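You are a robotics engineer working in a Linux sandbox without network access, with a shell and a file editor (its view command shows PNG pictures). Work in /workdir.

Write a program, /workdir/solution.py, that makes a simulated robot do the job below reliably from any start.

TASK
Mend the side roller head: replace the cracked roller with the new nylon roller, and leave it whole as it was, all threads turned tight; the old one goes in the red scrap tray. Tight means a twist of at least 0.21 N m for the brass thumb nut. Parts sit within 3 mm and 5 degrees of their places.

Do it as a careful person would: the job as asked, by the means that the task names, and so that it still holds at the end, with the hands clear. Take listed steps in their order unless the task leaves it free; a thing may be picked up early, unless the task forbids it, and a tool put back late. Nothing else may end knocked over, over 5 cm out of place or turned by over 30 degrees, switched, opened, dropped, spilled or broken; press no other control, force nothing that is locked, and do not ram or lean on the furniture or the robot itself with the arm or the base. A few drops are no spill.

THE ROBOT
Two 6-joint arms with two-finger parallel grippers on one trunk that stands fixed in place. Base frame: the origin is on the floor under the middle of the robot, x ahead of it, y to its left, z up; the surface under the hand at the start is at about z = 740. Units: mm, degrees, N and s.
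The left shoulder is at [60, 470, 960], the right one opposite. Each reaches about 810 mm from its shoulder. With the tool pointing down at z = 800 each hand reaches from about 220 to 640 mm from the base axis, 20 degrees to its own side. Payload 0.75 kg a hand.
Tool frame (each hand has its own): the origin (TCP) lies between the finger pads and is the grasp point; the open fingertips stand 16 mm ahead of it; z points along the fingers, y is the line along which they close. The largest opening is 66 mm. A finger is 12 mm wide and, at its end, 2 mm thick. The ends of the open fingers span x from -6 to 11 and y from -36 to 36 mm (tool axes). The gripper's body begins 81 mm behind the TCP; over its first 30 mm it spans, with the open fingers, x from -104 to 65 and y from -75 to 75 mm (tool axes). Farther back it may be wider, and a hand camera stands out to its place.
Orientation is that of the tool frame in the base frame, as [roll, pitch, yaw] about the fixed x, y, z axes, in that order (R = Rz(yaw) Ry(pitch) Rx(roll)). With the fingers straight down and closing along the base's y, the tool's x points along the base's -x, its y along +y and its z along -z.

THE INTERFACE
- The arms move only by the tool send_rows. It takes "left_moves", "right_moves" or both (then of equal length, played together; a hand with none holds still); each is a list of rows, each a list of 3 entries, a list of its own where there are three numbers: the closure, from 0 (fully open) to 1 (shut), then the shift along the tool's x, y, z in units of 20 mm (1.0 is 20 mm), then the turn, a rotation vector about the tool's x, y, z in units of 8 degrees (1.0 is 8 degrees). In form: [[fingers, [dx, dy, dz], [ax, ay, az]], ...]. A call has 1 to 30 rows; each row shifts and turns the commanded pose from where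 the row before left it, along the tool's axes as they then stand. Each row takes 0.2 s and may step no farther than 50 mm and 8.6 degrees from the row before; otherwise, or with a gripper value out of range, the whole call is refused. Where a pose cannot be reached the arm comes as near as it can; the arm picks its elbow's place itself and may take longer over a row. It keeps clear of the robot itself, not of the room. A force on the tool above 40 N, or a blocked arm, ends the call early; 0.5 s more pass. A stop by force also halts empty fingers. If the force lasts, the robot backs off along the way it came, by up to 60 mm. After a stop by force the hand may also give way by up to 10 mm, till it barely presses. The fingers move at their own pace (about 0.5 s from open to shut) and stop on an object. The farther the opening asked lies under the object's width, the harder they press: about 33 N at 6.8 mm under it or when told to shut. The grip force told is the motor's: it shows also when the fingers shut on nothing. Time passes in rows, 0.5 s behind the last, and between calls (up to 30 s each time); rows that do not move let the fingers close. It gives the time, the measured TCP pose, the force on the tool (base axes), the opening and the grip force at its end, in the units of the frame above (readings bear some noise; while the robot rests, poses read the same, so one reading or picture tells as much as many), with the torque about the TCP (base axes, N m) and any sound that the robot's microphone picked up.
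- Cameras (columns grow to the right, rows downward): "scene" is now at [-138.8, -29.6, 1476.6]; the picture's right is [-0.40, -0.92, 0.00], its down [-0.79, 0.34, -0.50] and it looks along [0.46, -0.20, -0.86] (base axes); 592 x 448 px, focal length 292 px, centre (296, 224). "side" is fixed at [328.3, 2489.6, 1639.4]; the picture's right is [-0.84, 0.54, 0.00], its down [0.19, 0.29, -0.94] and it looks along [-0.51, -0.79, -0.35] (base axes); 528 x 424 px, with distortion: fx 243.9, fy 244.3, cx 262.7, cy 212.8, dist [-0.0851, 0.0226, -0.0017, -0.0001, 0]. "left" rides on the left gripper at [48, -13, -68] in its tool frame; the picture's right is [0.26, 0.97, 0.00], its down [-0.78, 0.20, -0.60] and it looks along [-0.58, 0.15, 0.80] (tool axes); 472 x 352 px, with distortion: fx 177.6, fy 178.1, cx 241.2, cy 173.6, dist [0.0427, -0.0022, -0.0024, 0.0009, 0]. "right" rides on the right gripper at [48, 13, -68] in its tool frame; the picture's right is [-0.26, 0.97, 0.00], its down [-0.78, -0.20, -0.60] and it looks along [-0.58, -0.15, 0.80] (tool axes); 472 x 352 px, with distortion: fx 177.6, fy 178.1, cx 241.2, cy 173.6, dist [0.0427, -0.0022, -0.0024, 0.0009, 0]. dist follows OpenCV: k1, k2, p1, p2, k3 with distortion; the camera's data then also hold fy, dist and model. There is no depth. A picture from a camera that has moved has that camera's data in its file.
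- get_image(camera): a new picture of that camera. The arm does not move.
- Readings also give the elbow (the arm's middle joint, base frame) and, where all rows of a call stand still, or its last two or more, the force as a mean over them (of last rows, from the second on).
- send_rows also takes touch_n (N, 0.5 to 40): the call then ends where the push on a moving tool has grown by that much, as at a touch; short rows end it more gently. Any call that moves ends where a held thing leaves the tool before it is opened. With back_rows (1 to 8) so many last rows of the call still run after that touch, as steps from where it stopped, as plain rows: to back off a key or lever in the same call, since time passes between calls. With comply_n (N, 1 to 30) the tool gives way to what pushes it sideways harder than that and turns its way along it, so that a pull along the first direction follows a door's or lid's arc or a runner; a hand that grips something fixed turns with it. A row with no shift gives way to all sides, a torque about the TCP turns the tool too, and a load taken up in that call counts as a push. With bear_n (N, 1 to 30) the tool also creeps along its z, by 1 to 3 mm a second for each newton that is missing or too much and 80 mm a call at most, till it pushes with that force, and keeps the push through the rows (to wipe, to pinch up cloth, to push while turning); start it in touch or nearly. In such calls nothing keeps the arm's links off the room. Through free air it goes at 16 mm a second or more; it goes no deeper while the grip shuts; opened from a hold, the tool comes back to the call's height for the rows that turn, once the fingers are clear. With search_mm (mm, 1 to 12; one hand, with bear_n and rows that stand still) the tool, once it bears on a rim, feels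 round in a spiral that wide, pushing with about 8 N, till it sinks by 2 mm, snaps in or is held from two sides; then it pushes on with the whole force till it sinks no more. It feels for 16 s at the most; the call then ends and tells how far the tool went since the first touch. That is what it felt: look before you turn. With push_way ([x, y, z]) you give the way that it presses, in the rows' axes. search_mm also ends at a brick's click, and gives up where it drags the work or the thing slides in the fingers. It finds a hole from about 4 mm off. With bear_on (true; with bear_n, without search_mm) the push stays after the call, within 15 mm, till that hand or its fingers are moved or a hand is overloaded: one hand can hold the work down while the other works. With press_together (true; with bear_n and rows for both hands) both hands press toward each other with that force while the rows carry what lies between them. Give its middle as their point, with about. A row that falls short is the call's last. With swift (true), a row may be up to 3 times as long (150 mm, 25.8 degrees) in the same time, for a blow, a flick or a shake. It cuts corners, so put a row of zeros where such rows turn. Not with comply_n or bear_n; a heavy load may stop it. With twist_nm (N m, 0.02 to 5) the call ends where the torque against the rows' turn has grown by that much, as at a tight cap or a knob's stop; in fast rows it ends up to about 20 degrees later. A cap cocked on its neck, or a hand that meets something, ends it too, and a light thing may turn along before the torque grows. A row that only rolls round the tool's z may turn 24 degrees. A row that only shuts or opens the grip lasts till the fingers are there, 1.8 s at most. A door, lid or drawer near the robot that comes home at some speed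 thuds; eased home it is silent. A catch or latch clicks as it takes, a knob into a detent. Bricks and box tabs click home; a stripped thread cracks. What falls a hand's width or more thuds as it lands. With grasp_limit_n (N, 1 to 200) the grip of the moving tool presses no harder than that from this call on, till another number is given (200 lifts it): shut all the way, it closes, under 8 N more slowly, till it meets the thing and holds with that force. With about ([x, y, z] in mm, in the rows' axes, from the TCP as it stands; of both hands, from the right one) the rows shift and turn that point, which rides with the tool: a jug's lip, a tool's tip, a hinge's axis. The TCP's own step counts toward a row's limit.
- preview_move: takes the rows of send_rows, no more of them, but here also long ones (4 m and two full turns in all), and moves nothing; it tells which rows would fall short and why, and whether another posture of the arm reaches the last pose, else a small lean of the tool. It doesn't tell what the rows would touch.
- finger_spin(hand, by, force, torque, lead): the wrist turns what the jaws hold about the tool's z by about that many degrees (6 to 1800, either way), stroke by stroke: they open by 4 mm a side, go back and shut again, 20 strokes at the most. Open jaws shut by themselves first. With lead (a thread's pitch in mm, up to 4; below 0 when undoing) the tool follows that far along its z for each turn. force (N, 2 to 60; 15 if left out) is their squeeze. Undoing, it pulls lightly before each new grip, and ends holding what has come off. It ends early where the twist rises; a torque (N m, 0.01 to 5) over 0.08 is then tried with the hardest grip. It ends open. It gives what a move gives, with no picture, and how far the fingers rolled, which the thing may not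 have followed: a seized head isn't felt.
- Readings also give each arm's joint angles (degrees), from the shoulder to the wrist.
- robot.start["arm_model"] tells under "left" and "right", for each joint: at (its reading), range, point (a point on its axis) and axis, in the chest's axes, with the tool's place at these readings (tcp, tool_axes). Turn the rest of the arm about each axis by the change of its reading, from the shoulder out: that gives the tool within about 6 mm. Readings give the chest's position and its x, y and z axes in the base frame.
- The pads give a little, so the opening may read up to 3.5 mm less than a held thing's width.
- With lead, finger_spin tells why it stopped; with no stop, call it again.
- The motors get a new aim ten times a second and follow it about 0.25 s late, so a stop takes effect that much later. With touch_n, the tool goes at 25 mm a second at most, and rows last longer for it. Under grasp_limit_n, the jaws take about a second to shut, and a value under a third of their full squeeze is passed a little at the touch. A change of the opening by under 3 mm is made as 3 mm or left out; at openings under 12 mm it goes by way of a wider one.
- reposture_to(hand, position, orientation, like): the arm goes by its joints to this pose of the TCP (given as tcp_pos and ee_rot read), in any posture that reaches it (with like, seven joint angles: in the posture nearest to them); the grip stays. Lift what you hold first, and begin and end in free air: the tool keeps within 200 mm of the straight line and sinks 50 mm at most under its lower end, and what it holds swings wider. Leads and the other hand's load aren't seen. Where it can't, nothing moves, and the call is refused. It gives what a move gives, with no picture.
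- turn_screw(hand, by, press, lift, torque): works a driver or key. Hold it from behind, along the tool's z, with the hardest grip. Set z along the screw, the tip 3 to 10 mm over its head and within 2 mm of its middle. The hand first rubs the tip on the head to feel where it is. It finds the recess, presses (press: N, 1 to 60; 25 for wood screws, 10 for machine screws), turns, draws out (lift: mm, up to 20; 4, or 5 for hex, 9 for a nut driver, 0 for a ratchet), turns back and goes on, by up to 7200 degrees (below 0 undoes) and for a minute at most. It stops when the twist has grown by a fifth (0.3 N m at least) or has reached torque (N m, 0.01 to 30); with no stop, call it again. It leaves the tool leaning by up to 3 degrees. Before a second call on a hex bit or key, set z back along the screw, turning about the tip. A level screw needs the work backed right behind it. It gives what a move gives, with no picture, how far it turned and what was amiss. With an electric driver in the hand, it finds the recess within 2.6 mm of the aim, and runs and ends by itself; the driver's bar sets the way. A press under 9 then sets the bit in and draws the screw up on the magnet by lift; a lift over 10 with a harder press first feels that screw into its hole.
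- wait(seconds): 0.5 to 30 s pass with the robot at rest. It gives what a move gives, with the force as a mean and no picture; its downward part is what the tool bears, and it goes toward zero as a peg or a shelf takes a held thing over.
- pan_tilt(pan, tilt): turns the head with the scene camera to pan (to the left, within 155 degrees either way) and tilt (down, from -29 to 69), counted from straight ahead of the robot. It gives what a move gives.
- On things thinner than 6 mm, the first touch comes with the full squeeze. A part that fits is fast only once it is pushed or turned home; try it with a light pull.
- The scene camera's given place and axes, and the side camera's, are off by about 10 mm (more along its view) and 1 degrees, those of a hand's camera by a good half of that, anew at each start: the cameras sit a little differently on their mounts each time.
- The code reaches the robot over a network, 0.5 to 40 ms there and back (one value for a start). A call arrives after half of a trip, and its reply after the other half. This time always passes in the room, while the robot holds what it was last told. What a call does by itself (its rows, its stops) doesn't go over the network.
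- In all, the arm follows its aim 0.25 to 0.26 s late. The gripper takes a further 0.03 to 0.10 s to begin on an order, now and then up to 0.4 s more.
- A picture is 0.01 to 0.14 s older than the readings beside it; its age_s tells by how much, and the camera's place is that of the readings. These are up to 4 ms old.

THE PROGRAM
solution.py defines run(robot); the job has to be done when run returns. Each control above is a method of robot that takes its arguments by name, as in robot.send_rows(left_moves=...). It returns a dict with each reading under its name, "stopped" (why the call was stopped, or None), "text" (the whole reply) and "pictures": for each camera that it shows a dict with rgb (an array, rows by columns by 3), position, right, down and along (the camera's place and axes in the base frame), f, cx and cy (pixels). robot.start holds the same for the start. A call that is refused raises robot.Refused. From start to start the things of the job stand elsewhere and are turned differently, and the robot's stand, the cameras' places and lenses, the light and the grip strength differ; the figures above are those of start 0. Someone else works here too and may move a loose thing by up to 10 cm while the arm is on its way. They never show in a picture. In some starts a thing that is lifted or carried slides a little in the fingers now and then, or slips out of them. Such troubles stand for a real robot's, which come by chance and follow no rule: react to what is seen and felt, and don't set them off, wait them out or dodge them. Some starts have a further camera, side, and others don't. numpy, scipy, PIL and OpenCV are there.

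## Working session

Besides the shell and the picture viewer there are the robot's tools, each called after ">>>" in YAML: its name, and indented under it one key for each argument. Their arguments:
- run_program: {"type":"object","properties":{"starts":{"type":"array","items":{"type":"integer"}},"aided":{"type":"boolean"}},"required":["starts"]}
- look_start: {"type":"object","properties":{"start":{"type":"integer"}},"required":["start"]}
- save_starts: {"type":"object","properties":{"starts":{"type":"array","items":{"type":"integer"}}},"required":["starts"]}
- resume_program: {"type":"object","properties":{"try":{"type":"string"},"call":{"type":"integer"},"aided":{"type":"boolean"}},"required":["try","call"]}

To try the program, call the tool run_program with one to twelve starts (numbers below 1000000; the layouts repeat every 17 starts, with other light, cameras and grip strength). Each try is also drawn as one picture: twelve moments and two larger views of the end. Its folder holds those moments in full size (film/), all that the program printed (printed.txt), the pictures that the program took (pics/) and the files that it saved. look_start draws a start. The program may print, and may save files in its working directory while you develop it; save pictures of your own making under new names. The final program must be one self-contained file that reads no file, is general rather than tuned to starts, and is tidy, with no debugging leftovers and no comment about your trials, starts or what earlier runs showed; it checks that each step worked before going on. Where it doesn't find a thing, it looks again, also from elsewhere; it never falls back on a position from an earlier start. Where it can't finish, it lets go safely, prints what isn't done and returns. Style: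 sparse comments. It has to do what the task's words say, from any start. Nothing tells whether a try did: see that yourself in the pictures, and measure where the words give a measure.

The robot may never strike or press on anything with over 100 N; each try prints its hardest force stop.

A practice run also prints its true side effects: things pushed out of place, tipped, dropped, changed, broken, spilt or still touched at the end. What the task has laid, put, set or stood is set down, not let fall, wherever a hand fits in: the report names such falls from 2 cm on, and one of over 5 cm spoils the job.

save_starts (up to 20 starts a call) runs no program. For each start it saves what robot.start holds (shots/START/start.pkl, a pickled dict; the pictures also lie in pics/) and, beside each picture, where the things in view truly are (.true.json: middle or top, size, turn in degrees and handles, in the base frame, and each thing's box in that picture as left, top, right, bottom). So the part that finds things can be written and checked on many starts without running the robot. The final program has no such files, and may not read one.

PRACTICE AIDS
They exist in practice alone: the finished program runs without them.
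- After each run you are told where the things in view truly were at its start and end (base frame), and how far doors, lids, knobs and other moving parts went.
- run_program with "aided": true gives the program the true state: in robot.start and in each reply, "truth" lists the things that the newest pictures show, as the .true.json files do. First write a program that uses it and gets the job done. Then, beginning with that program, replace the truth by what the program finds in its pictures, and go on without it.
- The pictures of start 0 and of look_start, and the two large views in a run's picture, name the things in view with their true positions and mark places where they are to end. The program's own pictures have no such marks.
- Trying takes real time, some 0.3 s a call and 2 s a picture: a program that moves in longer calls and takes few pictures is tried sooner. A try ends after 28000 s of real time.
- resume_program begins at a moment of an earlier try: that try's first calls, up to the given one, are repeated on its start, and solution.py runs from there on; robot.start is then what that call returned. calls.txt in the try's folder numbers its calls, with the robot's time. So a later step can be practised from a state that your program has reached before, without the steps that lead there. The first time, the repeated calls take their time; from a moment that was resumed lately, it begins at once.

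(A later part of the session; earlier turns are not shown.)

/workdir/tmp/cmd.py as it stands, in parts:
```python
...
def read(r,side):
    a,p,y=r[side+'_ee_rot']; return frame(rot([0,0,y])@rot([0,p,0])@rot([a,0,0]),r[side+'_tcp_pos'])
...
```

```bash
cd /workdir && cat src/*.py > solution.py && awk 'length>120{print FILENAME": "FNR}' solution.py; python - <<'E'
import ast,re
s=open('solution.py').read()
t=ast.parse(s)
names=[n.name for n in ast.walk(t) if isinstance(n,(ast.FunctionDef,ast.ClassDef))]
for n in t.body:
    if isinstance(n,ast.Assign):
        for x in ast.walk(n.targets[0]):
            if isinstance(x,ast.Name): names.append(x.id)
print([n for n in set(names) if len(re.findall(r'\b'+n+r'\b',s))<2])
E
cp solution.py tmp/solution_046.py; cat dev/stress.py; cat dev/trace.py | head -120
```

```text
['run']


# ================= drop test (practice only) =================
def drop(job,arm,part,goal,rng):
    def go(*goals,**k):
        poses=[arm.pose()]
        for g in goals: poses+=arm.between(poses[-1],g,25)[1:]
        cut=int(rng.integers(1,max(len(poses)-1,2))); axis=unit(rng.normal(size=3)*[1,part.shape is not BAR,0])*rng.uniform(0,32 if part.shape is BAR else 28)
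        P=poses[:cut+3]; q=arm.q; aims=[q]
        for i,p in enumerate(P[1:],1):
            try: q=arm.joints(p@frame(rot(axis*np.clip((i-cut+4)/4,0,1))),q)
            except Failed: pass
            aims.append(q)
        rows=arm.steps(aims); n=len(arm.steps(aims[:cut+1]))
        moves=[[arm.closure if i<n else 0.,(d[:3]/20).tolist(),(d[3:]/8).tolist()] for i,d in enumerate(rows)]+[[0.,[0,0,0],[0,0,0]]]*2
        for i in range(0,len(moves),30): arm.note(ROBOT.send_rows(**{arm.side+'_moves':moves[i:i+30]}))
        arm.closure=0.; say('DROPPED',part.name,'from',short(P[cut]@arm.held),'tilt',axis.round())
        raise Failed('test drop')
    arm.go=go
    try: job.travel(arm,goal)
    finally: del arm.go
def stress(robot):
    job,broken=pick_checkpoint(robot) if FROM and robot.start['time_s']>0 else (Job(robot),False)
    if STEP==0: save(job,0); job.attempt(loud(job,job.survey,0))
    rng=np.random.default_rng()
    for i,(name,step,part) in enumerate(job.steps()[:5],1):
        if i>=STEP: save(job,i); say('=====',name); job.attempt(loud(job,step,i),part)
    lost=set(); todo=[{'b':job.bar,'s':job.steel,'n':job.new,'r':job.nuts[0],'l':job.nuts[1]}[c] for c in PLAN]
    for i,part in enumerate(todo,20):
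        if i<STEP or part in lost: continue
        arm=job.nearer(part,part.seat); n0=[ROBOT.n]; first=[1]
        def step(part):
            if first and broken: first.pop(); raise Failed('resumed')
            if first:
                job.take(arm,part); first.pop(); n0[0]=ROBOT.n
                drop(job,arm,part,arm.within_reach(shift(z=30+part.rim-part.seat[2,3])@job.turned(arm,part,part.seat)@inv(arm.held)),rng)
            job.lay_ready(part)
        save(job,i)
        try: job.attempt(loud(job,step,i),part); say('RESULT ok',part.name,ROBOT.n-n0[0])
        except Failed as e:
            say('RESULT LOST',part.name,ROBOT.n-n0[0],e); lost.add(part)
            try: job.free_hand()
            except Failed: return
        broken=False
        if UNTIL==0: break
    say('ALL DONE')
def run(robot): wrap(robot,stress)


# ================= development tracing =================
import os, functools
DEPTH=[0]; FITS=[]
def short(x):
    if isinstance(x,Arm): return x.side[0].upper()
    if isinstance(x,Part): return x.name
    if callable(x): return x.__name__
    if isinstance(x,View): return 'view'+('' if getattr(x,'anchored',0) else '(free)')
    if isinstance(x,np.ndarray) and x.shape==(4,4): return str(np.round(x[:3,3],1))
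    if isinstance(x,np.ndarray): return 'array'
    if isinstance(x,(float,np.floating)): return f'{x:.2f}'
    if isinstance(x,(tuple,list)): return '('+' '.join(short(y) for y in x[:3])+')'
    return str(x)
def state(arm):
    P=arm.pose(); s=f'tcp{P[:3,3].round(1)} w{arm.width}'
    if arm.load:
        Q=P@arm.held; s+=f' load{Q[:3,3].round(1)} tilt{rotvec(Q[:3,:3]@upright(Q)[:3,:3].T)[:2].round(1)}'+(f' yaw{bearing(Q[:,0]):.2f}' if arm.load.shape is BAR else '')
    return s+f" F{arm.reply[arm.side+'_ft_force']} tw{arm.twist_felt():.2f}"
def truth_of(part,arm):
    t=ROBOT.truth or []; t=t if isinstance(t,list) else t['things']
    key='brass' if part.shape is NUT else 'bar' if part.shape is BAR else 'steel' if part.shape is STEEL else 'crack' if 'crack' in part.name else 'nylon'
    c=[(apply(inv(arm.head),a['centre']),a.get('tilt',0)) for a in t if key in a['name'] and 'centre' in a]
    return ' '.join(f'{p.round()}t{k:.0f}' for p,k in c if abs(p[0])>12 or k>5 or abs(abs(p[1])-85)>12)
def traced(cls,name,post=None):
    f=getattr(cls,name)
    def g(self,*a,**k):
        DEPTH[0]+=1
        try: r=f(self,*a,**k)
        except Exception as e:
            say(' '*DEPTH[0]+name,*map(short,a),'RAISED',type(e).__name__,e); raise
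        finally: DEPTH[0]-=1
        arm=self if isinstance(self,Arm) else next((x for x in a if isinstance(x,Arm)),None)
        say(' '*DEPTH[0]+name,*map(short,a),'->',short(r),*([post(self,a,r)] if post else [state(arm)] if arm else []))
        return r
    setattr(cls,name,g)
_fit=Fit.__init__
def fit_init(self,view,T,cov,bodies,*a,**k):
    _fit(self,view,T,cov,bodies,*a,**k); self.n=len(bodies); view.__dict__.setdefault('fits',[]).append(self)
Fit.__init__=fit_init
def show(view):
    F=[f for f in view.__dict__.get('fits',[]) if f.uv is not None]; G=[f for f in F if f.quality>.5] or F[-1:]
    view.__dict__.setdefault('no',ROBOT.n)
    dump(view,f'v{view.no:03d}',np.vstack([f.uv for f in G]) if G else None,np.concatenate([f.agrees for f in G]) if G else None)
    new=F[view.__dict__.get('told',0):]; view.told=len(F)
    return ' | '.join(f"{'head' if f.n>1 else 'part'} q{f.quality:.2f} n{f.count} x{f.x.round(1)}" for f in sorted(new,key=lambda f:-f.quality)[:3])
LAST=[None]
traced(Job,'observe',lambda j,a,r:LAST.__setitem__(0,r) or show(r))
traced(Job,'spot',lambda j,a,r:short(a[1].pose)+f' tilt{tilt(a[1].pose):.0f} TRUE '+truth_of(a[1],a[0])+' '+show(LAST[0]))
traced(Job,'sightings',lambda j,a,r:' '.join(f'tilt{tilt(p):.0f}' for p in r[:3])+' TRUE '+truth_of(a[1],a[0])+' '+show(LAST[0]))
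for n in 'any_hold any_grip'.split(): traced(Job,n,lambda j,a,r:'')
traced(Job,'pose_on_post',lambda j,a,r:('' if r is None else f'tilt{tilt(r):.1f} ')+show(a[1]))
traced(Job,'find_tray',lambda j,a,r:short(j.tray))
traced(Job,'calibrate',lambda j,a,r:untwist(inv(a[0].given)@a[0].mount))
traced(Job,'find_head',lambda j,a,r:str(untwist(a[0].head))+str(a[0].errors[:6]))
for n in 'find_cracked make_handy pick_up free_hand shove close_in clasp draw_off lower set_down slip_on unscrew screw_down let_go reach_for'.split(): traced(Job,n)
traced(Arm,'glide')
for n in 'stroke tighten'.split(): traced(Strokes,n,lambda s,a,r:state(s.arm))
traced(Job,'colours_around',lambda j,a,r:f'n{len(r)} red{red(*r.T).mean():.2f}')
_rows=Arm.rows
def rows_(self,rows,**k):
    try: return _rows(self,rows,**k)
    finally:
        r=self.reply; e={a:b for a,b in r.items() if a not in ROBOT.start and a!='truth' and 'mean' not in a and 'allow' not in a and 'so far' not in a}
        e={a:b for a,b in e.items() if not(a.startswith('stopped in') and ('touch_n' in k or 'twist_nm' in k) and 'grew' in b)}
        if e: say('      NOTE',str(e)[:330],state(self) if 'search_mm' in k else '')
Arm.rows=rows_
def save(job,i):
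    arms=job.arms
    for a in arms: a.robot=None
    job.robot=None
    import copyreg
    names={id(v):k for k,v in globals().items() if isinstance(v,(Box,Lathe)) or callable(v) and k in('golden','yellowed','grey','white','dark')}
    class P(pickle.Pickler):
        def persistent_id(s,o):
            if isinstance(o,type) and o.__name__ in('Job','Arm','Part','Bar'): return o.__name__
            return names.get(id(o))
    P(open(f'job{i}.pkl','wb')).dump(job)
    for a in arms: a.robot=ROBOT
    job.robot=ROBOT; say(f'===== checkpoint {i} call {CALL0+ROBOT.n}')
def restore(path,note=True):
    class U(pickle.Unpickler):
        def persistent_load(s,k): return globals()[k]
    job=U(open('/workdir/runs/'+path,'rb')).load(); job.robot=ROBOT
    for a in job.arms*note: a.robot=ROBOT; a.note(ROBOT.start)
    return patch_job(job)
def loud(job,step,i):
    def f(*parts):
        try: step(*parts)
        except Failed as e:
            say('FAILED TRY:',e); save(job,f'{i}_{CALL0+ROBOT.n}'); raise
    return f
def _fix102(job): job.active=job.right; job.steel.pose=shift(-256,-64)@lying(STEEL,77); job.right.closure=0.
def _fix111(job): job.active=job.right; job.bar.pose=shift(-100,-150)@yawed(90); job.bar.on_head=False; job.right.closure=0.
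def _fix106(job):
    arm=job.active=job.right; arm.closure=1.; arm.take_on(job.steel,inv(job.steel.grasp(5))); job.nuts[0].pose=shift(-125,-120)
BORROW={662:('042_start102/job8.pkl',8,_fix102),331:('042_start106/job5.pkl',5,_fix106),306:('042_start111/job4.pkl',4,_fix111)}
def pick_checkpoint(robot):
    """Sets FROM, STEP, CALL0; gives the job and whether it resumes in the middle of a step."""
    import glob,re
    global FROM,STEP,CALL0
    best=[]; st=robot.start
    far=lambda r:sum(np.abs(np.array(r[s+'_tcp_pos'])-st[s+'_tcp_pos']).sum() for s in('left','right'))
    dirs=sum([glob.glob('/workdir/runs/'+a+'*') for a in FROM.split()],[])
    for d in dirs:
        for t,i,c in re.findall(r't=(\d+).*checkpoint (\S+) call (\d+)',open(d+'/out.txt').read()):
            if abs(float(t)-st['time_s'])<1.5:
                j=restore(os.path.basename(d)+f'/job{i}.pkl',False)
                best.append((round(sum(np.abs(np.array(a.reply[a.side+'_tcp_pos'])-st[a.side+'_tcp_pos']).sum() for a in j.arms)),-int(i.split('_')[0]),i,os.path.basename(d),int(c)))
    if best and min(best)[0]<6:
        e,_,i,FROM,CALL0=min(best); STEP=-_; say('resuming',FROM,i,CALL0,e)
        return restore(f'{FROM}/job{i}.pkl'),'_' in i
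    if BORROW.get(round(st['time_s'])):
        path,STEP,fix=BORROW[round(st['time_s'])]; job=restore(path); fix(job); say('borrowing',path); return job,True
    for d in dirs:
        out=open(d+'/out.txt').read()
        for n,t in re.findall(r'\[(\d+) t=(\d+).*left the tool',out):
            if abs(float(t)-st['time_s'])<1.5:
                L=pickle.load(open(d+'/log.pkl','rb')); n=int(n)
```

>>> run_program:
  starts: [114,115,116,117,118,119,120,121,122,123,124,125]

```text
start 114: the program ran to its end; ended at 756 s after 436 calls; force stops 0; side effects: none; picture: runs/046_start114/film.png
truly, at the start (base frame, mm): nylon roller middle [450.0, 15.0, 784.0], turned -90.0 degrees; steel roller middle [450.0, 15.0, 818.0], turned -90.0 degrees; nylon roller middle [338.0, 94.0, 760.0], turned -35.0 degrees; steel roller middle [450.0, -70.0, 818.0], turned -90.0 degrees; nylon roller middle [450.0, -155.0, 784.0], turned -90.0 degrees; steel roller middle [450.0, -155.0, 818.0], turned -90.0 degrees; tie bar middle [450.0, -70.0, 839.0], turned -90.0 degrees; brass thumb nut middle [450.0, 15.0, 853.0], turned -90.0 degrees; brass thumb nut middle [450.0, -155.0, 853.0], turned -90.0 degrees; cracked roller middle [450.0, -70.0, 784.0], turned -90.0 degrees; former scrap top [465.0, -345.0, 744.0], turned -90.0 degrees; hose spigot middle [433.0, 336.0, 765.0], turned -90.0 degrees; black thumb nut middle [510.0, 336.0, 756.0], turned 90.0 degrees; roller leaflet middle [710.0, -37.0, 873.0], turned -71.0 degrees; drain plug middle [443.0, 408.0, 765.0], turned -90.0 degrees; red scrap tray middle [465.0, -345.0, 755.0], turned -90.0 degrees
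truly, at the end (base frame, mm): nylon roller middle [450.0, 15.0, 784.0], turned -90.0 degrees; steel roller middle [450.0, 15.0, 818.0], turned -90.0 degrees; nylon roller middle [450.0, -70.0, 784.0], turned -86.0 degrees; steel roller middle [450.0, -70.0, 818.0], turned -60.0 degrees; nylon roller middle [450.0, -155.0, 784.0], turned -90.0 degrees; steel roller middle [450.0, -155.0, 818.0], turned -90.0 degrees; tie bar middle [451.0, -69.0, 839.0], turned -90.0 degrees; brass thumb nut middle [450.0, 15.0, 853.0], turned 118.0 degrees; brass thumb nut middle [450.0, -155.0, 853.0], turned -172.0 degrees; cracked roller middle [466.0, -346.0, 764.0], turned -119.0 degrees; former scrap top [465.0, -345.0, 744.0], turned -90.0 degrees; hose spigot middle [433.0, 336.0, 765.0], turned -90.0 degrees; drain plug middle [443.0, 408.0, 765.0], turned -90.0 degrees; red scrap tray middle [465.0, -345.0, 755.0], turned -90.0 degrees; black thumb nut middle [510.0, 336.0, 756.0], turned 90.0 degrees; black thumb nut middle [510.0, 408.0, 756.0], turned 90.0 degrees
The roller is replaced and the head is whole again.

start 115: the program ran to its end; ended at 1105 s after 301 calls; force stops 0; side effects: former nut on the floor; picture: runs/046_start115/film.png
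truly, at the start (base frame, mm): nylon roller middle [450.0, 15.0, 784.0], turned -90.0 degrees; steel roller middle [450.0, 15.0, 818.0], turned -90.0 degrees; nylon roller middle [400.0, 114.0, 760.0], turned 136.0 degrees; steel roller middle [450.0, -70.0, 818.0], turned -90.0 degrees; nylon roller middle [450.0, -155.0, 784.0], turned -90.0 degrees; steel roller middle [450.0, -155.0, 818.0], turned -90.0 degrees; tie bar middle [450.0, -70.0, 839.0], turned -90.0 degrees; brass thumb nut middle [450.0, 15.0, 853.0], turned -90.0 degrees; brass thumb nut middle [450.0, -155.0, 853.0], turned -90.0 degrees; cracked roller middle [450.0, -70.0, 784.0], turned -90.0 degrees; former scrap top [465.0, -345.0, 744.0], turned -90.0 degrees; red scrap tray middle [465.0, -345.0, 755.0], turned -90.0 degrees; hose spigot middle [433.0, 336.0, 765.0], turned -90.0 degrees; drain plug middle [443.0, 408.0, 765.0], turned -90.0 degrees
truly, at the end (base frame, mm): nylon roller middle [450.0, 15.0, 784.0], turned -90.0 degrees; nylon roller middle [298.0, 69.0, 760.0], turned 124.0 degrees; steel roller middle [450.0, -70.0, 818.0], turned -90.0 degrees; nylon roller middle [450.0, -155.0, 784.0], turned -90.0 degrees; steel roller middle [450.0, -155.0, 818.0], turned -90.0 degrees; tie bar middle [450.0, -70.0, 839.0], turned -90.0 degrees; cracked roller middle [450.0, -70.0, 784.0], turned -90.0 degrees; former scrap top [465.0, -345.0, 744.0], turned -90.0 degrees; hose spigot middle [433.0, 336.0, 765.0], turned -90.0 degrees; drain plug middle [443.0, 408.0, 765.0], turned -90.0 degrees; red scrap tray middle [465.0, -345.0, 755.0], turned -90.0 degrees; black thumb nut middle [510.0, 336.0, 756.0], turned 90.0 degrees; black thumb nut middle [510.0, 408.0, 756.0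], turned 90.0 degrees; float ball middle [573.0, 408.0, 769.0], turned 90.0 degrees; vent cap middle [573.0, 336.0, 757.0], turned 90.0 degrees
Stopped because the right thumb nut is not to be seen. Not done: take off the right thumb nut; take off the tie bar; take off the steel roller; put the cracked roller in the scrap tray; fit the new roller; refit the steel roller; refit the tie bar; refit and tighten the right thumb nut; refit and tighten the left thumb nut.

start 116: the program ran to its end; ended at 402 s after 206 calls; force stops 11, the hardest at 63 N; side effects: none; picture: runs/046_start116/film.png
truly, at the start (base frame, mm): nylon roller middle [450.0, 15.0, 784.0], turned -90.0 degrees; steel roller middle [450.0, 15.0, 818.0], turned -90.0 degrees; nylon roller middle [333.0, 153.0, 760.0], turned -20.0 degrees; nylon roller middle [450.0, -155.0, 784.0], turned -90.0 degrees; steel roller middle [450.0, -155.0, 818.0], turned -90.0 degrees; tie bar middle [450.0, -70.0, 839.0], turned -90.0 degrees; brass thumb nut middle [450.0, 15.0, 853.0], turned -90.0 degrees; brass thumb nut middle [450.0, -155.0, 853.0], turned -90.0 degrees; cracked roller middle [450.0, -70.0, 784.0], turned -90.0 degrees; former scrap top [465.0, -345.0, 744.0], turned -90.0 degrees; hose spigot middle [433.0, 336.0, 765.0], turned -90.0 degrees; red scrap tray middle [465.0, -345.0, 755.0], turned -90.0 degrees; drain plug middle [443.0, 408.0, 765.0], turned -90.0 degrees
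truly, at the end (base frame, mm): nylon roller middle [450.0, 15.0, 784.0], turned -90.0 degrees; steel roller middle [450.0, 15.0, 818.0], turned -90.0 degrees; nylon roller middle [273.0, 68.0, 760.0], turned -55.0 degrees; steel roller middle [298.0, -109.0, 754.0], turned -103.0 degrees; nylon roller middle [450.0, -155.0, 784.0], turned -90.0 degrees; steel roller middle [450.0, -155.0, 818.0], turned -90.0 degrees; tie bar middle [342.0, -369.0, 746.0], turned -90.0 degrees; brass thumb nut middle [341.0, 129.0, 748.0], turned -173.0 degrees; brass thumb nut middle [326.0, -188.0, 748.0], turned -160.0 degrees; cracked roller middle [450.0, -70.0, 784.0], turned -87.0 degrees; former scrap top [465.0, -345.0, 744.0], turned -90.0 degrees; red scrap tray middle [465.0, -345.0, 755.0], turned -90.0 degrees; roller leaflet middle [724.0, -206.0, 873.0], turned -105.0 degrees; hose spigot middle [433.0, 336.0, 765.0], turned -90.0 degrees; drain plug middle [443.0, 408.0, 765.0], turned -90.0 degrees; black thumb nut middle [510.0, 336.0, 756.0], turned 90.0 degrees
Stopped because the right arm has met something on its way. Not done: put the cracked roller in the scrap tray; fit the new roller; refit the steel roller; refit the tie bar; refit and tighten the right thumb nut; refit and tighten the left thumb nut.
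The hands are not clear because a part has slipped in the right hand.

start 117: the program ran to its end; ended at 1052 s after 299 calls; force stops 0; side effects: former nut on the floor; picture: runs/046_start117/film.png
truly, at the start (base frame, mm): nylon roller middle [450.0, 15.0, 784.0], turned -90.0 degrees; steel roller middle [450.0, 15.0, 818.0], turned -90.0 degrees; nylon roller middle [466.0, 149.0, 760.0], turned 89.0 degrees; steel roller middle [450.0, -70.0, 818.0], turned -90.0 degrees; nylon roller middle [450.0, -155.0, 784.0], turned -90.0 degrees; steel roller middle [450.0, -155.0, 818.0], turned -90.0 degrees; tie bar middle [450.0, -70.0, 839.0], turned -90.0 degrees; brass thumb nut middle [450.0, 15.0, 853.0], turned -90.0 degrees; cracked roller middle [450.0, -70.0, 784.0], turned -90.0 degrees; former scrap top [465.0, -345.0, 744.0], turned -90.0 degrees; red scrap tray middle [465.0, -345.0, 755.0], turned -90.0 degrees
truly, at the end (base frame, mm): nylon roller middle [450.0, 15.0, 784.0], turned -90.0 degrees; steel roller middle [450.0, 15.0, 818.0], turned -90.0 degrees; nylon roller middle [296.0, 70.0, 760.0], turned 68.0 degrees; steel roller middle [450.0, -70.0, 818.0], turned -90.0 degrees; nylon roller middle [450.0, -155.0, 784.0], turned -90.0 degrees; steel roller middle [450.0, -155.0, 818.0], turned -90.0 degrees; tie bar middle [450.0, -70.0, 839.0], turned -90.0 degrees; brass thumb nut middle [357.0, 149.0, 748.0], turned 168.0 degrees; cracked roller middle [450.0, -70.0, 784.0], turned -90.0 degrees; former scrap top [465.0, -345.0, 744.0], turned -90.0 degrees; hose spigot middle [433.0, 336.0, 765.0], turned -90.0 degrees; drain plug middle [443.0, 408.0, 765.0], turned -90.0 degrees; red scrap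 tray middle [465.0, -345.0, 755.0], turned -90.0 degrees; black thumb nut middle [510.0, 336.0, 756.0], turned 90.0 degrees; black thumb nut middle [510.0, 408.0, 756.0], turned 90.0 degrees; float ball middle [573.0, 408.0, 769.0], turned 90.0 degrees
Stopped because the right thumb nut is not to be seen. Not done: take off the right thumb nut; take off the tie bar; take off the steel roller; put the cracked roller in the scrap tray; fit the new roller; refit the steel roller; refit the tie bar; refit and tighten the right thumb nut; refit and tighten the left thumb nut.

start 118: the program ran to its end; ended at 1006 s after 487 calls; force stops 0; side effects: none; picture: runs/046_start118/film.png
truly, at the start (base frame, mm): nylon roller middle [500.0, 15.0, 784.0], turned -90.0 degrees; steel roller middle [500.0, 15.0, 818.0], turned -90.0 degrees; nylon roller middle [541.0, 160.0, 760.0], turned 70.0 degrees; steel roller middle [500.0, -70.0, 818.0], turned -90.0 degrees; nylon roller middle [500.0, -155.0, 784.0], turned -90.0 degrees; steel roller middle [500.0, -155.0, 818.0], turned -90.0 degrees; tie bar middle [500.0, -70.0, 839.0], turned -90.0 degrees; brass thumb nut middle [500.0, 15.0, 853.0], turned -90.0 degrees; brass thumb nut middle [500.0, -155.0, 853.0], turned -90.0 degrees; cracked roller middle [500.0, -70.0, 784.0], turned -90.0 degrees; former scrap top [515.0, -345.0, 744.0], turned -90.0 degrees; red scrap tray middle [515.0, -345.0, 755.0], turned -90.0 degrees; roller leaflet middle [719.0, 5.0, 873.0], turned -92.0 degrees
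truly, at the end (base frame, mm): nylon roller middle [500.0, 15.0, 784.0], turned -90.0 degrees; steel roller middle [500.0, 15.0, 818.0], turned -90.0 degrees; nylon roller middle [500.0, -70.0, 784.0], turned 28.0 degrees; steel roller middle [500.0, -70.0, 818.0], turned -91.0 degrees; nylon roller middle [500.0, -155.0, 784.0], turned -90.0 degrees; steel roller middle [500.0, -155.0, 818.0], turned -90.0 degrees; tie bar middle [500.0, -70.0, 839.0], turned -90.0 degrees; brass thumb nut middle [500.0, 15.0, 853.0], turned 3.0 degrees; brass thumb nut middle [500.0, -155.0, 853.0], turned -145.0 degrees; cracked roller middle [517.0, -344.0, 764.0], turned -118.0 degrees; former scrap top [515.0, -345.0, 744.0], turned -90.0 degrees; hose spigot middle [483.0, 336.0, 765.0], turned -90.0 degrees; red scrap tray middle [515.0, -345.0, 755.0], turned -90.0 degrees; float ball middle [623.0, 408.0, 769.0], turned 90.0 degrees; vent cap middle [623.0, 336.0, 757.0], turned 90.0 degrees
The roller is replaced and the head is whole again.

start 119: the program ran to its end; ended at 669 s after 391 calls; force stops 0; side effects: none; picture: runs/046_start119/film.png
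truly, at the start (base frame, mm): nylon roller middle [450.0, 65.0, 784.0], turned -90.0 degrees; steel roller middle [450.0, 65.0, 818.0], turned -90.0 degrees; nylon roller middle [344.0, 52.0, 760.0], turned 110.0 degrees; steel roller middle [450.0, -20.0, 818.0], turned -90.0 degrees; nylon roller middle [450.0, -105.0, 784.0], turned -90.0 degrees; steel roller middle [450.0, -105.0, 818.0], turned -90.0 degrees; tie bar middle [450.0, -20.0, 839.0], turned -90.0 degrees; brass thumb nut middle [450.0, 65.0, 853.0], turned -90.0 degrees; brass thumb nut middle [450.0, -105.0, 853.0], turned -90.0 degrees; cracked roller middle [450.0, -20.0, 784.0], turned -90.0 degrees; former scrap top [465.0, -295.0, 744.0], turned -90.0 degrees; red scrap tray middle [465.0, -295.0, 755.0], turned -90.0 degrees
truly, at the end (base frame, mm): nylon roller middle [450.0, 65.0, 784.0], turned -90.0 degrees; steel roller middle [450.0, 65.0, 818.0], turned -90.0 degrees; nylon roller middle [450.0, -20.0, 784.0], turned 97.0 degrees; steel roller middle [450.0, -20.0, 818.0], turned -58.0 degrees; nylon roller middle [450.0, -105.0, 784.0], turned -90.0 degrees; steel roller middle [450.0, -105.0, 818.0], turned -90.0 degrees; tie bar middle [451.0, -19.0, 839.0], turned -90.0 degrees; brass thumb nut middle [450.0, 65.0, 853.0], turned 113.0 degrees; brass thumb nut middle [450.0, -105.0, 853.0], turned 165.0 degrees; cracked roller middle [466.0, -293.0, 764.0], turned -113.0 degrees; former scrap top [465.0, -295.0, 744.0], turned -90.0 degrees; hose spigot middle [433.0, 386.0, 765.0], turned -90.0 degrees; drain plug middle [443.0, 458.0, 765.0], turned -90.0 degrees; red scrap tray middle [465.0, -295.0, 755.0], turned -90.0 degrees; black thumb nut middle [510.0, 386.0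, 756.0], turned 90.0 degrees; black thumb nut middle [510.0, 458.0, 756.0], turned 90.0 degrees
The roller is replaced and the head is whole again.

start 120: the program ran to its end; ended at 718 s after 408 calls; force stops 0; side effects: none; picture: runs/046_start120/film.png
truly, at the start (base frame, mm): nylon roller middle [450.0, 15.0, 784.0], turned -90.0 degrees; steel roller middle [450.0, 15.0, 818.0], turned -90.0 degrees; nylon roller middle [576.0, 161.0, 760.0], turned 5.0 degrees; steel roller middle [450.0, -70.0, 818.0], turned -90.0 degrees; nylon roller middle [450.0, -155.0, 784.0], turned -90.0 degrees; steel roller middle [450.0, -155.0, 818.0], turned -90.0 degrees; tie bar middle [450.0, -70.0, 839.0], turned -90.0 degrees; brass thumb nut middle [450.0, 15.0, 853.0], turned -90.0 degrees; brass thumb nut middle [450.0, -155.0, 853.0], turned -90.0 degrees; cracked roller middle [450.0, -70.0, 784.0], turned -90.0 degrees; former scrap top [465.0, -345.0, 744.0], turned -90.0 degrees; red scrap tray middle [465.0, -345.0, 755.0], turned -90.0 degrees; hose spigot middle [433.0, 336.0, 765.0], turned -90.0 degrees
truly, at the end (base frame, mm): nylon roller middle [450.0, 15.0, 784.0], turned -90.0 degrees; steel roller middle [450.0, 15.0, 818.0], turned -90.0 degrees; nylon roller middle [450.0, -70.0, 784.0], turned -63.0 degrees; steel roller middle [450.0, -70.0, 818.0], turned -61.0 degrees; nylon roller middle [450.0, -155.0, 784.0], turned -90.0 degrees; steel roller middle [450.0, -155.0, 818.0], turned -90.0 degrees; tie bar middle [451.0, -69.0, 839.0], turned -90.0 degrees; brass thumb nut middle [450.0, 15.0, 853.0], turned 169.0 degrees; brass thumb nut middle [450.0, -155.0, 853.0], turned -174.0 degrees; cracked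 roller middle [466.0, -345.0, 764.0], turned -119.0 degrees; former scrap top [465.0, -345.0, 744.0], turned -90.0 degrees; hose spigot middle [433.0, 336.0, 765.0], turned -90.0 degrees; red scrap tray middle [465.0, -345.0, 755.0], turned -90.0 degrees; float ball middle [573.0, 408.0, 769.0], turned 90.0 degrees
The roller is replaced and the head is whole again.

start 121: the program ran to its end; ended at 1020 s after 497 calls; force stops 0; side effects: none; picture: runs/046_start121/film.png
truly, at the start (base frame, mm): nylon roller middle [500.0, -35.0, 784.0], turned -90.0 degrees; steel roller middle [500.0, -35.0, 818.0], turned -90.0 degrees; nylon roller middle [403.0, 45.0, 760.0], turned -115.0 degrees; steel roller middle [500.0, -120.0, 818.0], turned -90.0 degrees; nylon roller middle [500.0, -205.0, 784.0], turned -90.0 degrees; steel roller middle [500.0, -205.0, 818.0], turned -90.0 degrees; tie bar middle [500.0, -120.0, 839.0], turned -90.0 degrees; brass thumb nut middle [500.0, -35.0, 853.0], turned -90.0 degrees; brass thumb nut middle [500.0, -205.0, 853.0], turned -90.0 degrees; cracked roller middle [500.0, -120.0, 784.0], turned -90.0 degrees; former scrap top [515.0, -395.0, 744.0], turned -90.0 degrees; hose spigot middle [483.0, 286.0, 765.0], turned -90.0 degrees; drain plug middle [492.0, 358.0, 765.0], turned -90.0 degrees; roller leaflet middle [722.0, -66.0, 873.0], turned -94.0 degrees; red scrap tray middle [515.0, -395.0, 755.0], turned -90.0 degrees
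truly, at the end (base frame, mm): nylon roller middle [500.0, -35.0, 784.0], turned -90.0 degrees; steel roller middle [500.0, -35.0, 818.0], turned -90.0 degrees; nylon roller middle [500.0, -120.0, 784.0], turned -128.0 degrees; steel roller middle [500.0, -120.0, 818.0], turned -44.0 degrees; nylon roller middle [500.0, -205.0, 784.0], turned -90.0 degrees; steel roller middle [500.0, -205.0, 818.0], turned -90.0 degrees; tie bar middle [501.0, -121.0, 839.0], turned -90.0 degrees; brass thumb nut middle [500.0, -35.0, 853.0], turned 147.0 degrees; brass thumb nut middle [500.0, -205.0, 853.0], turned -109.0 degrees; cracked roller middle [517.0, -396.0, 764.0], turned -122.0 degrees; former scrap top [515.0, -395.0, 744.0], turned -90.0 degrees; drain plug middle [492.0, 358.0, 765.0], turned -90.0 degrees; hose spigot middle [483.0, 286.0, 765.0], turned -90.0 degrees; red scrap tray middle [515.0, -395.0, 755.0], turned -90.0 degrees
The roller is replaced and the head is whole again.

start 122: the program ran to its end; ended at 681 s after 385 calls; force stops 0; side effects: none; picture: runs/046_start122/film.png
truly, at the start (base frame, mm): nylon roller middle [450.0, 15.0, 784.0], turned -90.0 degrees; steel roller middle [450.0, 15.0, 818.0], turned -90.0 degrees; nylon roller middle [286.0, 33.0, 760.0], turned 145.0 degrees; steel roller middle [450.0, -70.0, 818.0], turned -90.0 degrees; nylon roller middle [450.0, -155.0, 784.0], turned -90.0 degrees; steel roller middle [450.0, -155.0, 818.0], turned -90.0 degrees; tie bar middle [450.0, -70.0, 839.0], turned -90.0 degrees; brass thumb nut middle [450.0, 15.0, 853.0], turned -90.0 degrees; brass thumb nut middle [450.0, -155.0, 853.0], turned -90.0 degrees; cracked roller middle [450.0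, -70.0, 784.0], turned -90.0 degrees; former scrap top [465.0, -345.0, 744.0], turned -90.0 degrees; red scrap tray middle [465.0, -345.0, 755.0], turned -90.0 degrees
truly, at the end (base frame, mm): nylon roller middle [450.0, 15.0, 784.0], turned -90.0 degrees; steel roller middle [450.0, 15.0, 818.0], turned -90.0 degrees; nylon roller middle [450.0, -70.0, 784.0], turned 125.0 degrees; steel roller middle [450.0, -70.0, 818.0], turned -117.0 degrees; nylon roller middle [450.0, -155.0, 784.0], turned -90.0 degrees; steel roller middle [450.0, -155.0, 818.0], turned -90.0 degrees; tie bar middle [450.0, -70.0, 839.0], turned -90.0 degrees; brass thumb nut middle [450.0, 15.0, 853.0], turned 167.0 degrees; brass thumb nut middle [450.0, -155.0, 853.0], turned 170.0 degrees; cracked roller middle [469.0, -344.0, 764.0], turned -118.0 degrees; former scrap top [465.0, -345.0, 744.0], turned -90.0 degrees; hose spigot middle [433.0, 336.0, 765.0], turned -90.0 degrees; red scrap tray middle [465.0, -345.0, 755.0], turned -90.0 degrees; float ball middle [573.0, 408.0, 769.0], turned 90.0 degrees
The roller is replaced and the head is whole again.

start 123: the program ran to its end; ended at 749 s after 414 calls; force stops 0; side effects: none; picture: runs/046_start123/film.png
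truly, at the start (base frame, mm): nylon roller middle [450.0, 65.0, 784.0], turned -90.0 degrees; steel roller middle [450.0, 65.0, 818.0], turned -90.0 degrees; nylon roller middle [471.0, 290.0, 760.0], turned 99.0 degrees; steel roller middle [450.0, -20.0, 818.0], turned -90.0 degrees; nylon roller middle [450.0, -105.0, 784.0], turned -90.0 degrees; steel roller middle [450.0, -105.0, 818.0], turned -90.0 degrees; tie bar middle [450.0, -20.0, 839.0], turned -90.0 degrees; brass thumb nut middle [450.0, 65.0, 853.0], turned -90.0 degrees; brass thumb nut middle [450.0, -105.0, 853.0], turned -90.0 degrees; cracked roller middle [450.0, -20.0, 784.0], turned -90.0 degrees; former scrap top [465.0, -295.0, 744.0], turned -90.0 degrees; red scrap tray middle [465.0, -295.0, 755.0], turned -90.0 degrees; hose spigot middle [433.0, 386.0, 765.0], turned -90.0 degrees
truly, at the end (base frame, mm): nylon roller middle [450.0, 65.0, 784.0], turned -90.0 degrees; steel roller middle [450.0, 65.0, 818.0], turned -90.0 degrees; nylon roller middle [450.0, -20.0, 784.0], turned 45.0 degrees; steel roller middle [450.0, -20.0, 818.0], turned -87.0 degrees; nylon roller middle [450.0, -105.0, 784.0], turned -90.0 degrees; steel roller middle [450.0, -105.0, 818.0], turned -90.0 degrees; tie bar middle [451.0, -19.0, 839.0], turned -90.0 degrees; brass thumb nut middle [450.0, 65.0, 853.0], turned 128.0 degrees; brass thumb nut middle [450.0, -105.0, 853.0], turned 158.0 degrees; cracked roller middle [466.0, -295.0, 764.0], turned -115.0 degrees; former scrap top [465.0, -295.0, 744.0], turned -90.0 degrees; hose spigot middle [433.0, 386.0, 765.0], turned -90.0 degrees; drain plug middle [443.0, 458.0, 765.0], turned -90.0 degrees; red scrap tray middle [465.0, -295.0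, 755.0], turned -90.0 degrees; black thumb nut middle [510.0, 386.0, 756.0], turned 90.0 degrees; black thumb nut middle [510.0, 458.0, 756.0], turned 90.0 degrees
The roller is replaced and the head is whole again.

start 124: the program ran to its end; ended at 661 s after 378 calls; force stops 0; side effects: none; picture: runs/046_start124/film.png
truly, at the start (base frame, mm): nylon roller middle [450.0, -85.0, 784.0], turned -90.0 degrees; steel roller middle [450.0, -85.0, 818.0], turned -90.0 degrees; nylon roller middle [338.0, 68.0, 760.0], turned -166.0 degrees; steel roller middle [450.0, -170.0, 818.0], turned -90.0 degrees; nylon roller middle [450.0, -255.0, 784.0], turned -90.0 degrees; steel roller middle [450.0, -255.0, 818.0], turned -90.0 degrees; tie bar middle [450.0, -170.0, 839.0], turned -90.0 degrees; brass thumb nut middle [450.0, -85.0, 853.0], turned -90.0 degrees; brass thumb nut middle [450.0, -255.0, 853.0], turned -90.0 degrees; cracked roller middle [450.0, -170.0, 784.0], turned -90.0 degrees; former scrap top [465.0, -445.0, 744.0], turned -90.0 degrees; red scrap tray middle [465.0, -445.0, 755.0], turned -90.0 degrees; hose spigot middle [433.0, 236.0, 765.0], turned -90.0 degrees; drain plug middle [443.0, 308.0, 765.0], turned -90.0 degrees
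truly, at the end (base frame, mm): nylon roller middle [450.0, -85.0, 784.0], turned -90.0 degrees; steel roller middle [450.0, -85.0, 818.0], turned -90.0 degrees; nylon roller middle [450.0, -170.0, 784.0], turned 170.0 degrees; steel roller middle [450.0, -170.0, 818.0], turned -46.0 degrees; nylon roller middle [450.0, -255.0, 784.0], turned -90.0 degrees; steel roller middle [450.0, -255.0, 818.0], turned -90.0 degrees; tie bar middle [449.0, -171.0, 839.0], turned -90.0 degrees; brass thumb nut middle [450.0, -85.0, 853.0], turned -145.0 degrees; brass thumb nut middle [450.0, -255.0, 853.0], turned 158.0 degrees; cracked roller middle [467.0, -450.0, 764.0], turned -133.0 degrees; former scrap top [465.0, -445.0, 744.0], turned -90.0 degrees; drain plug middle [443.0, 308.0, 765.0], turned -90.0 degrees; hose spigot middle [433.0, 236.0, 765.0], turned -90.0 degrees; red scrap tray middle [465.0, -445.0, 755.0], turned -90.0 degrees; float ball middle [573.0, 308.0, 769.0], turned 90.0 degrees; filter lid middle [590.0, 540.0, 803.0], turned -90.0 degrees
The roller is replaced and the head is whole again.

start 125: the program ran to its end; ended at 1074 s after 527 calls; force stops 0; side effects: none; picture: runs/046_start125/film.png
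truly, at the start (base frame, mm): nylon roller middle [450.0, 15.0, 784.0], turned -90.0 degrees; steel roller middle [450.0, 15.0, 818.0], turned -90.0 degrees; nylon roller middle [617.0, 103.0, 760.0], turned 130.0 degrees; steel roller middle [450.0, -70.0, 818.0], turned -90.0 degrees; nylon roller middle [450.0, -155.0, 784.0], turned -90.0 degrees; steel roller middle [450.0, -155.0, 818.0], turned -90.0 degrees; tie bar middle [450.0, -70.0, 839.0], turned -90.0 degrees; brass thumb nut middle [450.0, 15.0, 853.0], turned -90.0 degrees; brass thumb nut middle [450.0, -155.0, 853.0], turned -90.0 degrees; cracked roller middle [450.0, -70.0, 784.0], turned -90.0 degrees; former scrap top [465.0, -345.0, 744.0], turned -90.0 degrees; hose spigot middle [433.0, 336.0, 765.0], turned -90.0 degrees; red scrap tray middle [465.0, -345.0, 755.0], turned -90.0 degrees; drain plug middle [443.0, 408.0, 765.0], turned -90.0 degrees
truly, at the end (base frame, mm): nylon roller middle [450.0, 15.0, 784.0], turned -90.0 degrees; steel roller middle [450.0, 15.0, 818.0], turned -90.0 degrees; nylon roller middle [450.0, -70.0, 784.0], turned 58.0 degrees; steel roller middle [450.0, -70.0, 818.0], turned -60.0 degrees; nylon roller middle [450.0, -155.0, 784.0], turned -90.0 degrees; steel roller middle [450.0, -155.0, 818.0], turned -90.0 degrees; tie bar middle [450.0, -70.0, 839.0], turned -90.0 degrees; brass thumb nut middle [450.0, 15.0, 853.0], turned 141.0 degrees; brass thumb nut middle [450.0, -155.0, 853.0], turned -170.0 degrees; cracked roller middle [466.0, -344.0, 764.0], turned -118.0 degrees; former scrap top [465.0, -345.0, 744.0], turned -90.0 degrees; red scrap tray middle [465.0, -345.0, 755.0], turned -90.0 degrees
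The roller is replaced and the head is whole again.
```

```bash
cd /workdir && ls runs/046_start115 runs/046_start116 && cat dev/ps.py dev/vs.py && for s in 115 117; do echo == $s; cut -c1-200 runs/046_start$s/calls.txt | sed -n 60,135p; done | head -170
```

```text
runs/046_start115:
calls.txt
film
film.png
pics
printed.txt
solution.py

runs/046_start116:
calls.txt
film
film.png
pics
printed.txt
solution.py
import sys,glob,cv2,numpy as np,os
run=sys.argv[1]; a,b=int(sys.argv[2]),int(sys.argv[3]); cols=int(sys.argv[4]); sc=float(sys.argv[5])
fs=[f for f in sorted(glob.glob(f'runs/{run}/pics/*.png')) if a<=int(os.path.basename(f)[:3])<=b]
ims=[]
for f in fs:
    im=cv2.resize(cv2.imread(f),(int(472*sc),int(352*sc)),interpolation=cv2.INTER_AREA); cv2.putText(im,os.path.basename(f)[:5],(4,16),0,.55,(0,255,255),2); ims.append(im)
while len(ims)%cols: ims.append(ims[0]*0)
cv2.imwrite('tmp/sheet.png',np.vstack([np.hstack(ims[i:i+cols]) for i in range(0,len(ims),cols)])); print(len(fs))
import sys,glob,cv2,numpy as np
run=sys.argv[1]; fs=sorted(glob.glob(f'runs/{run}/v*.jpg'))
sel=eval(sys.argv[2]) if len(sys.argv)>2 and sys.argv[2] else None
if sel is not None: fs=[f for f in fs if int(f[-7:-4]) in sel]
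cols=int(sys.argv[3]) if len(sys.argv)>3 else 3; sc=float(sys.argv[4]) if len(sys.argv)>4 else .6
ims=[]
for f in fs:
    im=cv2.resize(cv2.imread(f),None,fx=sc,fy=sc,interpolation=cv2.INTER_AREA); cv2.putText(im,f[-7:-4],(4,16),0,.55,(0,255,255),2); ims.append(im)
while len(ims)%cols: ims.append(ims[0]*0)
cv2.imwrite('tmp/sheet.png',np.vstack([np.hstack(ims[i:i+cols]) for i in range(0,len(ims),cols)]))
== 115
60 121.0 s send_rows
61 124.7 s send_rows
62 128.4 s send_rows
63 132.1 s send_rows
64 136.0 s send_rows
65 139.8 s send_rows
66 143.5 s send_rows
67 144.4 s send_rows
68 145.3 s send_rows
69 149.0 s send_rows
70 152.7 s send_rows
71 156.4 s send_rows
72 160.4 s send_rows
73 161.3 s send_rows
74 165.0 s send_rows
75 168.9 s send_rows
76 169.8 s send_rows
77 172.2 s send_rows
78 173.9 s send_rows
79 174.8 s send_rows
80 174.8 s get_image
81 177.8 s send_rows
82 177.8 s get_image
83 179.1 s send_rows
84 180.9 s send_rows
85 182.1 s send_rows
86 183.4 s send_rows
87 187.5 s send_rows
88 190.8 s send_rows
89 191.9 s send_rows
90 192.0 s get_image
91 192.9 s send_rows
92 193.0 s get_image
93 193.8 s send_rows
94 194.7 s send_rows
95 195.6 s send_rows
96 196.5 s send_rows
97 197.4 s send_rows
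98 199.8 s send_rows
99 200.8 s send_rows
100 204.7 s send_rows
101 208.5 s send_rows
102 209.4 s send_rows
103 213.1 s send_rows
104 216.9 s send_rows
105 220.6 s send_rows
106 224.4 s send_rows
107 228.2 s send_rows
108 231.7 s send_rows
109 235.4 s send_rows
110 239.1 s send_rows
111 242.9 s send_rows
112 246.7 s send_rows
113 250.4 s send_rows
114 254.1 s send_rows
115 256.4 s send_rows
116 258.3 s send_rows
117 259.2 s send_rows
118 259.2 s get_image
119 261.6 s send_rows
120 262.8 s send_rows
121 263.9 s send_rows
122 264.6 s send_rows
123 265.7 s send_rows
124 268.6 s send_rows
125 268.6 s get_image
126 272.1 s send_rows
127 272.1 s get_image
128 286.8 s send_rows
129 286.8 s get_image
130 301.6 s send_rows
131 301.6 s get_image
132 317.6 s send_rows
133 317.6 s get_image
134 333.6 s send_rows
135 333.6 s get_image
== 117
60 113.3 s send_rows
61 117.1 s send_rows
62 120.7 s send_rows
63 124.5 s send_rows
64 128.4 s send_rows
65 132.2 s send_rows
66 135.9 s send_rows
67 139.6 s send_rows
68 143.1 s send_rows
69 146.8 s send_rows
70 150.5 s send_rows
71 151.4 s send_rows
72 155.2 s send_rows
73 158.9 s send_rows
74 159.8 s send_rows
75 163.5 s send_rows
76 167.2 s send_rows
77 168.2 s send_rows
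78 170.6 s send_rows
79 172.2 s send_rows
80 173.3 s send_rows
81 173.3 s get_image
82 176.5 s send_rows
83 176.5 s get_image
84 177.7 s send_rows
85 179.8 s send_rows
86 180.9 s send_rows
87 182.3 s send_rows
88 186.5 s send_rows
89 189.8 s send_rows
90 190.9 s send_rows
91 190.9 s get_image
92 191.9 s send_rows
93 191.9 s get_image
94 192.7 s send_rows
95 193.7 s send_rows
96 194.6 s send_rows
97 195.5 s send_rows
98 196.4 s send_rows
99 198.7 s send_rows
100 199.7 s send_rows
101 203.4 s send_rows
102 207.1 s send_rows
103 210.8 s send_rows
104 214.5 s send_rows
105 218.2 s send_rows
106 222.0 s send_rows
107 225.7 s send_rows
108 229.4 s send_rows
109 233.1 s send_rows
110 236.8 s send_rows
111 240.6 s send_rows
112 244.3 s send_rows
113 248.0 s send_rows
114 251.5 s send_rows
115 253.8 s send_rows
116 255.6 s send_rows
117 255.9 s send_rows
118 257.1 s send_rows
119 258.2 s send_rows
120 259.1 s send_rows
121 260.2 s send_rows
122 262.4 s send_rows
123 262.4 s get_image
124 264.1 s send_rows
125 264.1 s get_image
126 267.5 s send_rows
127 267.5 s get_image
128 269.1 s send_rows
129 269.2 s get_image
130 283.0 s send_rows
131 283.0 s get_image
132 299.4 s send_rows
133 299.4 s get_image
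134 315.4 s send_rows
135 315.4 s get_image
```

```bash
cd /workdir && python dev/ps.py 046_start115 90 140 4 .8; ls runs/046_start115/film runs/046_start115/pics | head -40
```

```text
4
runs/046_start115/film:
00_0s.png
01_37s.png
02_78s.png
03_121s.png
04_153s.png
05_217s.png
06_287s.png
07_468s.png
08_583s.png
09_821s.png
10_977s.png
11_1105s.png

runs/046_start115/pics:
000_left.json
000_left.png
000_right.json
000_right.png
000_scene.json
000_scene.png
000_side.json
000_side.png
003_left.json
003_left.png
006_left.json
006_left.png
011_right.json
011_right.png
013_right.json
013_right.png
015_right.json
015_right.png
018_right.json
018_right.png
020_right.json
020_right.png
024_left.json
024_left.png
027_left.json
```

View /workdir/tmp/sheet.png

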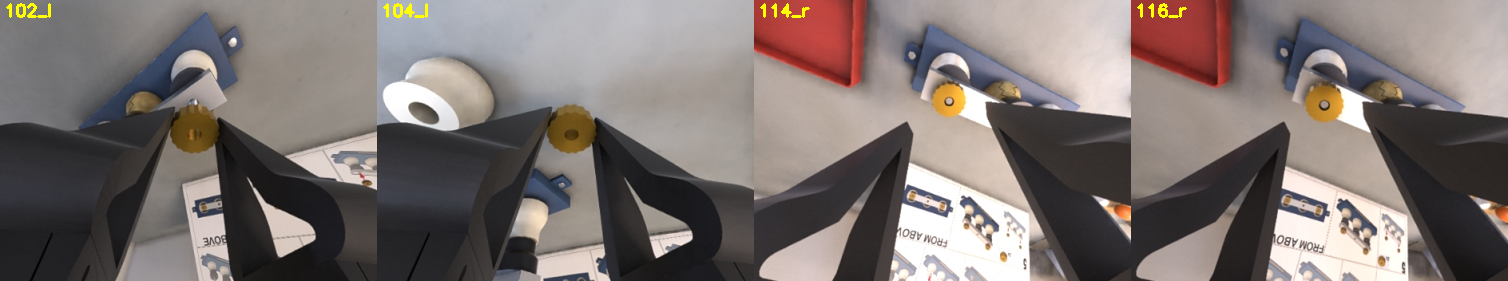

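View /workdir/runs/046_start115/film.png

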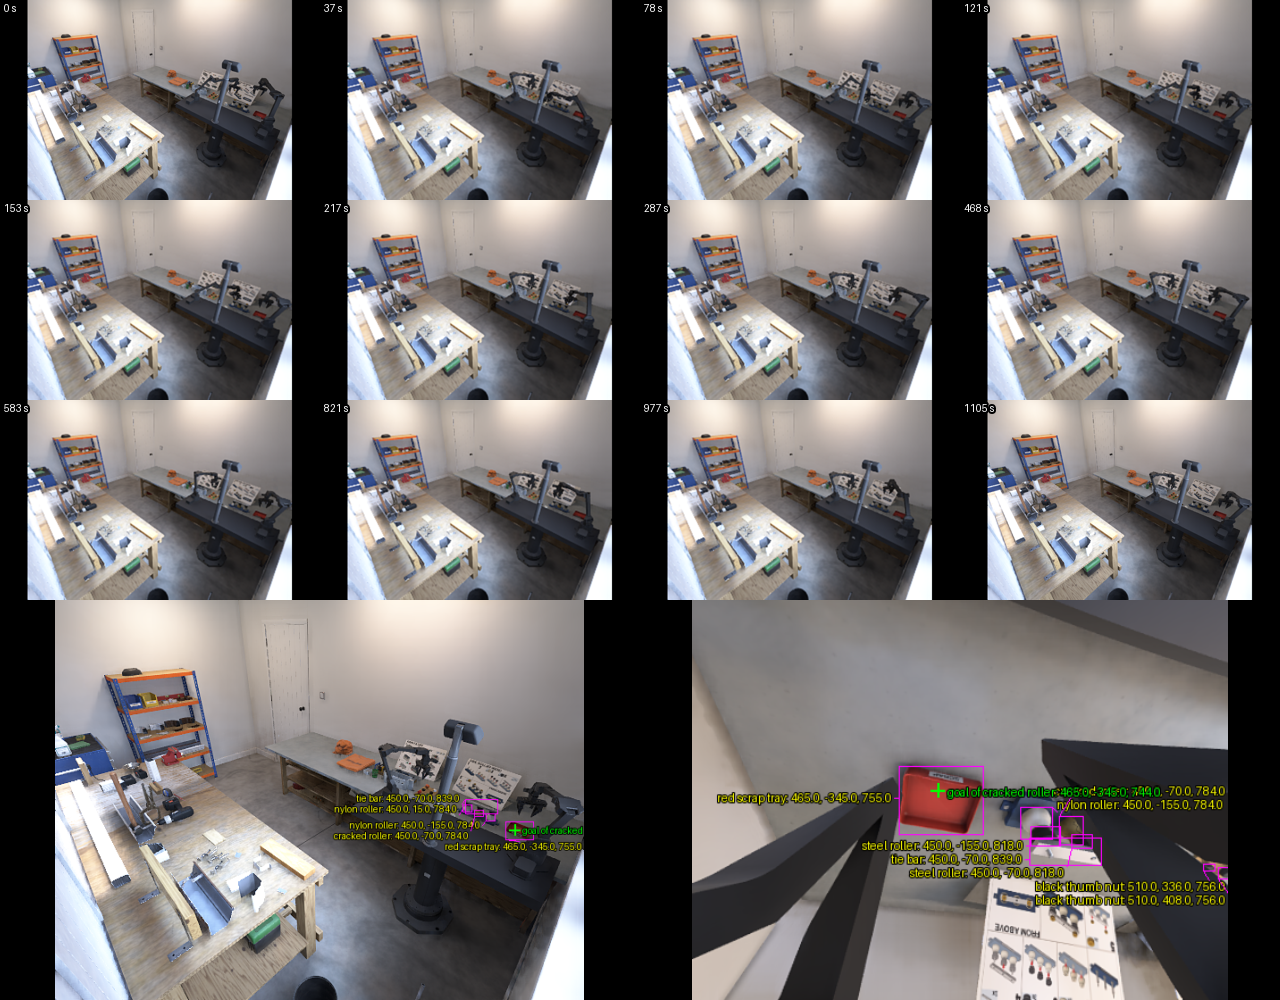

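```bash
cd /workdir && ls runs/046_start115/pics/*.png | xargs -n1 basename | tr '\n' ' ' | cut -c1-900; echo; ls runs/046_start117/pics/*.png | xargs -n1 basename | tr '\n' ' ' | cut -c1-900; echo;  python dev/ps.py 046_start115 141 185 4 .8; cp tmp/sheet.png tmp/s1.png; python dev/ps.py 046_start117 141 185 4 .8
```

```text
000_left.png 000_right.png 000_scene.png 000_side.png 003_left.png 006_left.png 011_right.png 013_right.png 015_right.png 018_right.png 020_right.png 024_left.png 027_left.png 031_right.png 033_right.png 036_right.png 042_left.png 048_left.png 050_left.png 059_right.png 064_left.png 067_left.png 102_left.png 104_left.png 114_right.png 116_right.png 146_right.png 154_right.png 156_right.png 159_right.png 161_right.png 164_right.png 166_right.png 169_right.png 172_left.png 176_right.png 179_left.png 183_right.png 186_left.png 189_left.png 191_left.png 193_left.png 200_right.png 202_right.png 205_right.png 207_right.png 210_right.png 212_right.png 215_right.png 218_left.png 222_right.png 225_left.png 228_left.png 235_right.png 237_right.png 240_right.png 242_right.png 244_right.png 247_right.png 249_right.png 252_left.png 256_right.png 259_left.png 262_right.png 266_left.png 268_left.png 27

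000_left.png 000_right.png 000_scene.png 000_side.png 003_left.png 006_left.png 011_right.png 013_right.png 015_right.png 018_right.png 020_right.png 024_left.png 027_left.png 031_right.png 033_right.png 037_left.png 041_left.png 047_left.png 049_left.png 058_right.png 064_left.png 066_left.png 102_left.png 104_left.png 114_right.png 116_right.png 151_right.png 153_right.png 155_right.png 157_right.png 160_right.png 163_right.png 166_right.png 168_right.png 172_left.png 176_right.png 178_right.png 182_left.png 184_left.png 192_right.png 194_right.png 196_right.png 198_right.png 201_right.png 203_right.png 206_right.png 208_right.png 212_left.png 215_right.png 218_right.png 221_left.png 223_left.png 226_left.png 228_left.png 235_right.png 237_right.png 239_right.png 241_right.png 244_right.png 246_right.png 248_right.png 251_right.png 254_left.png 257_right.png 260_right.png 263_left.png 

12
13
```

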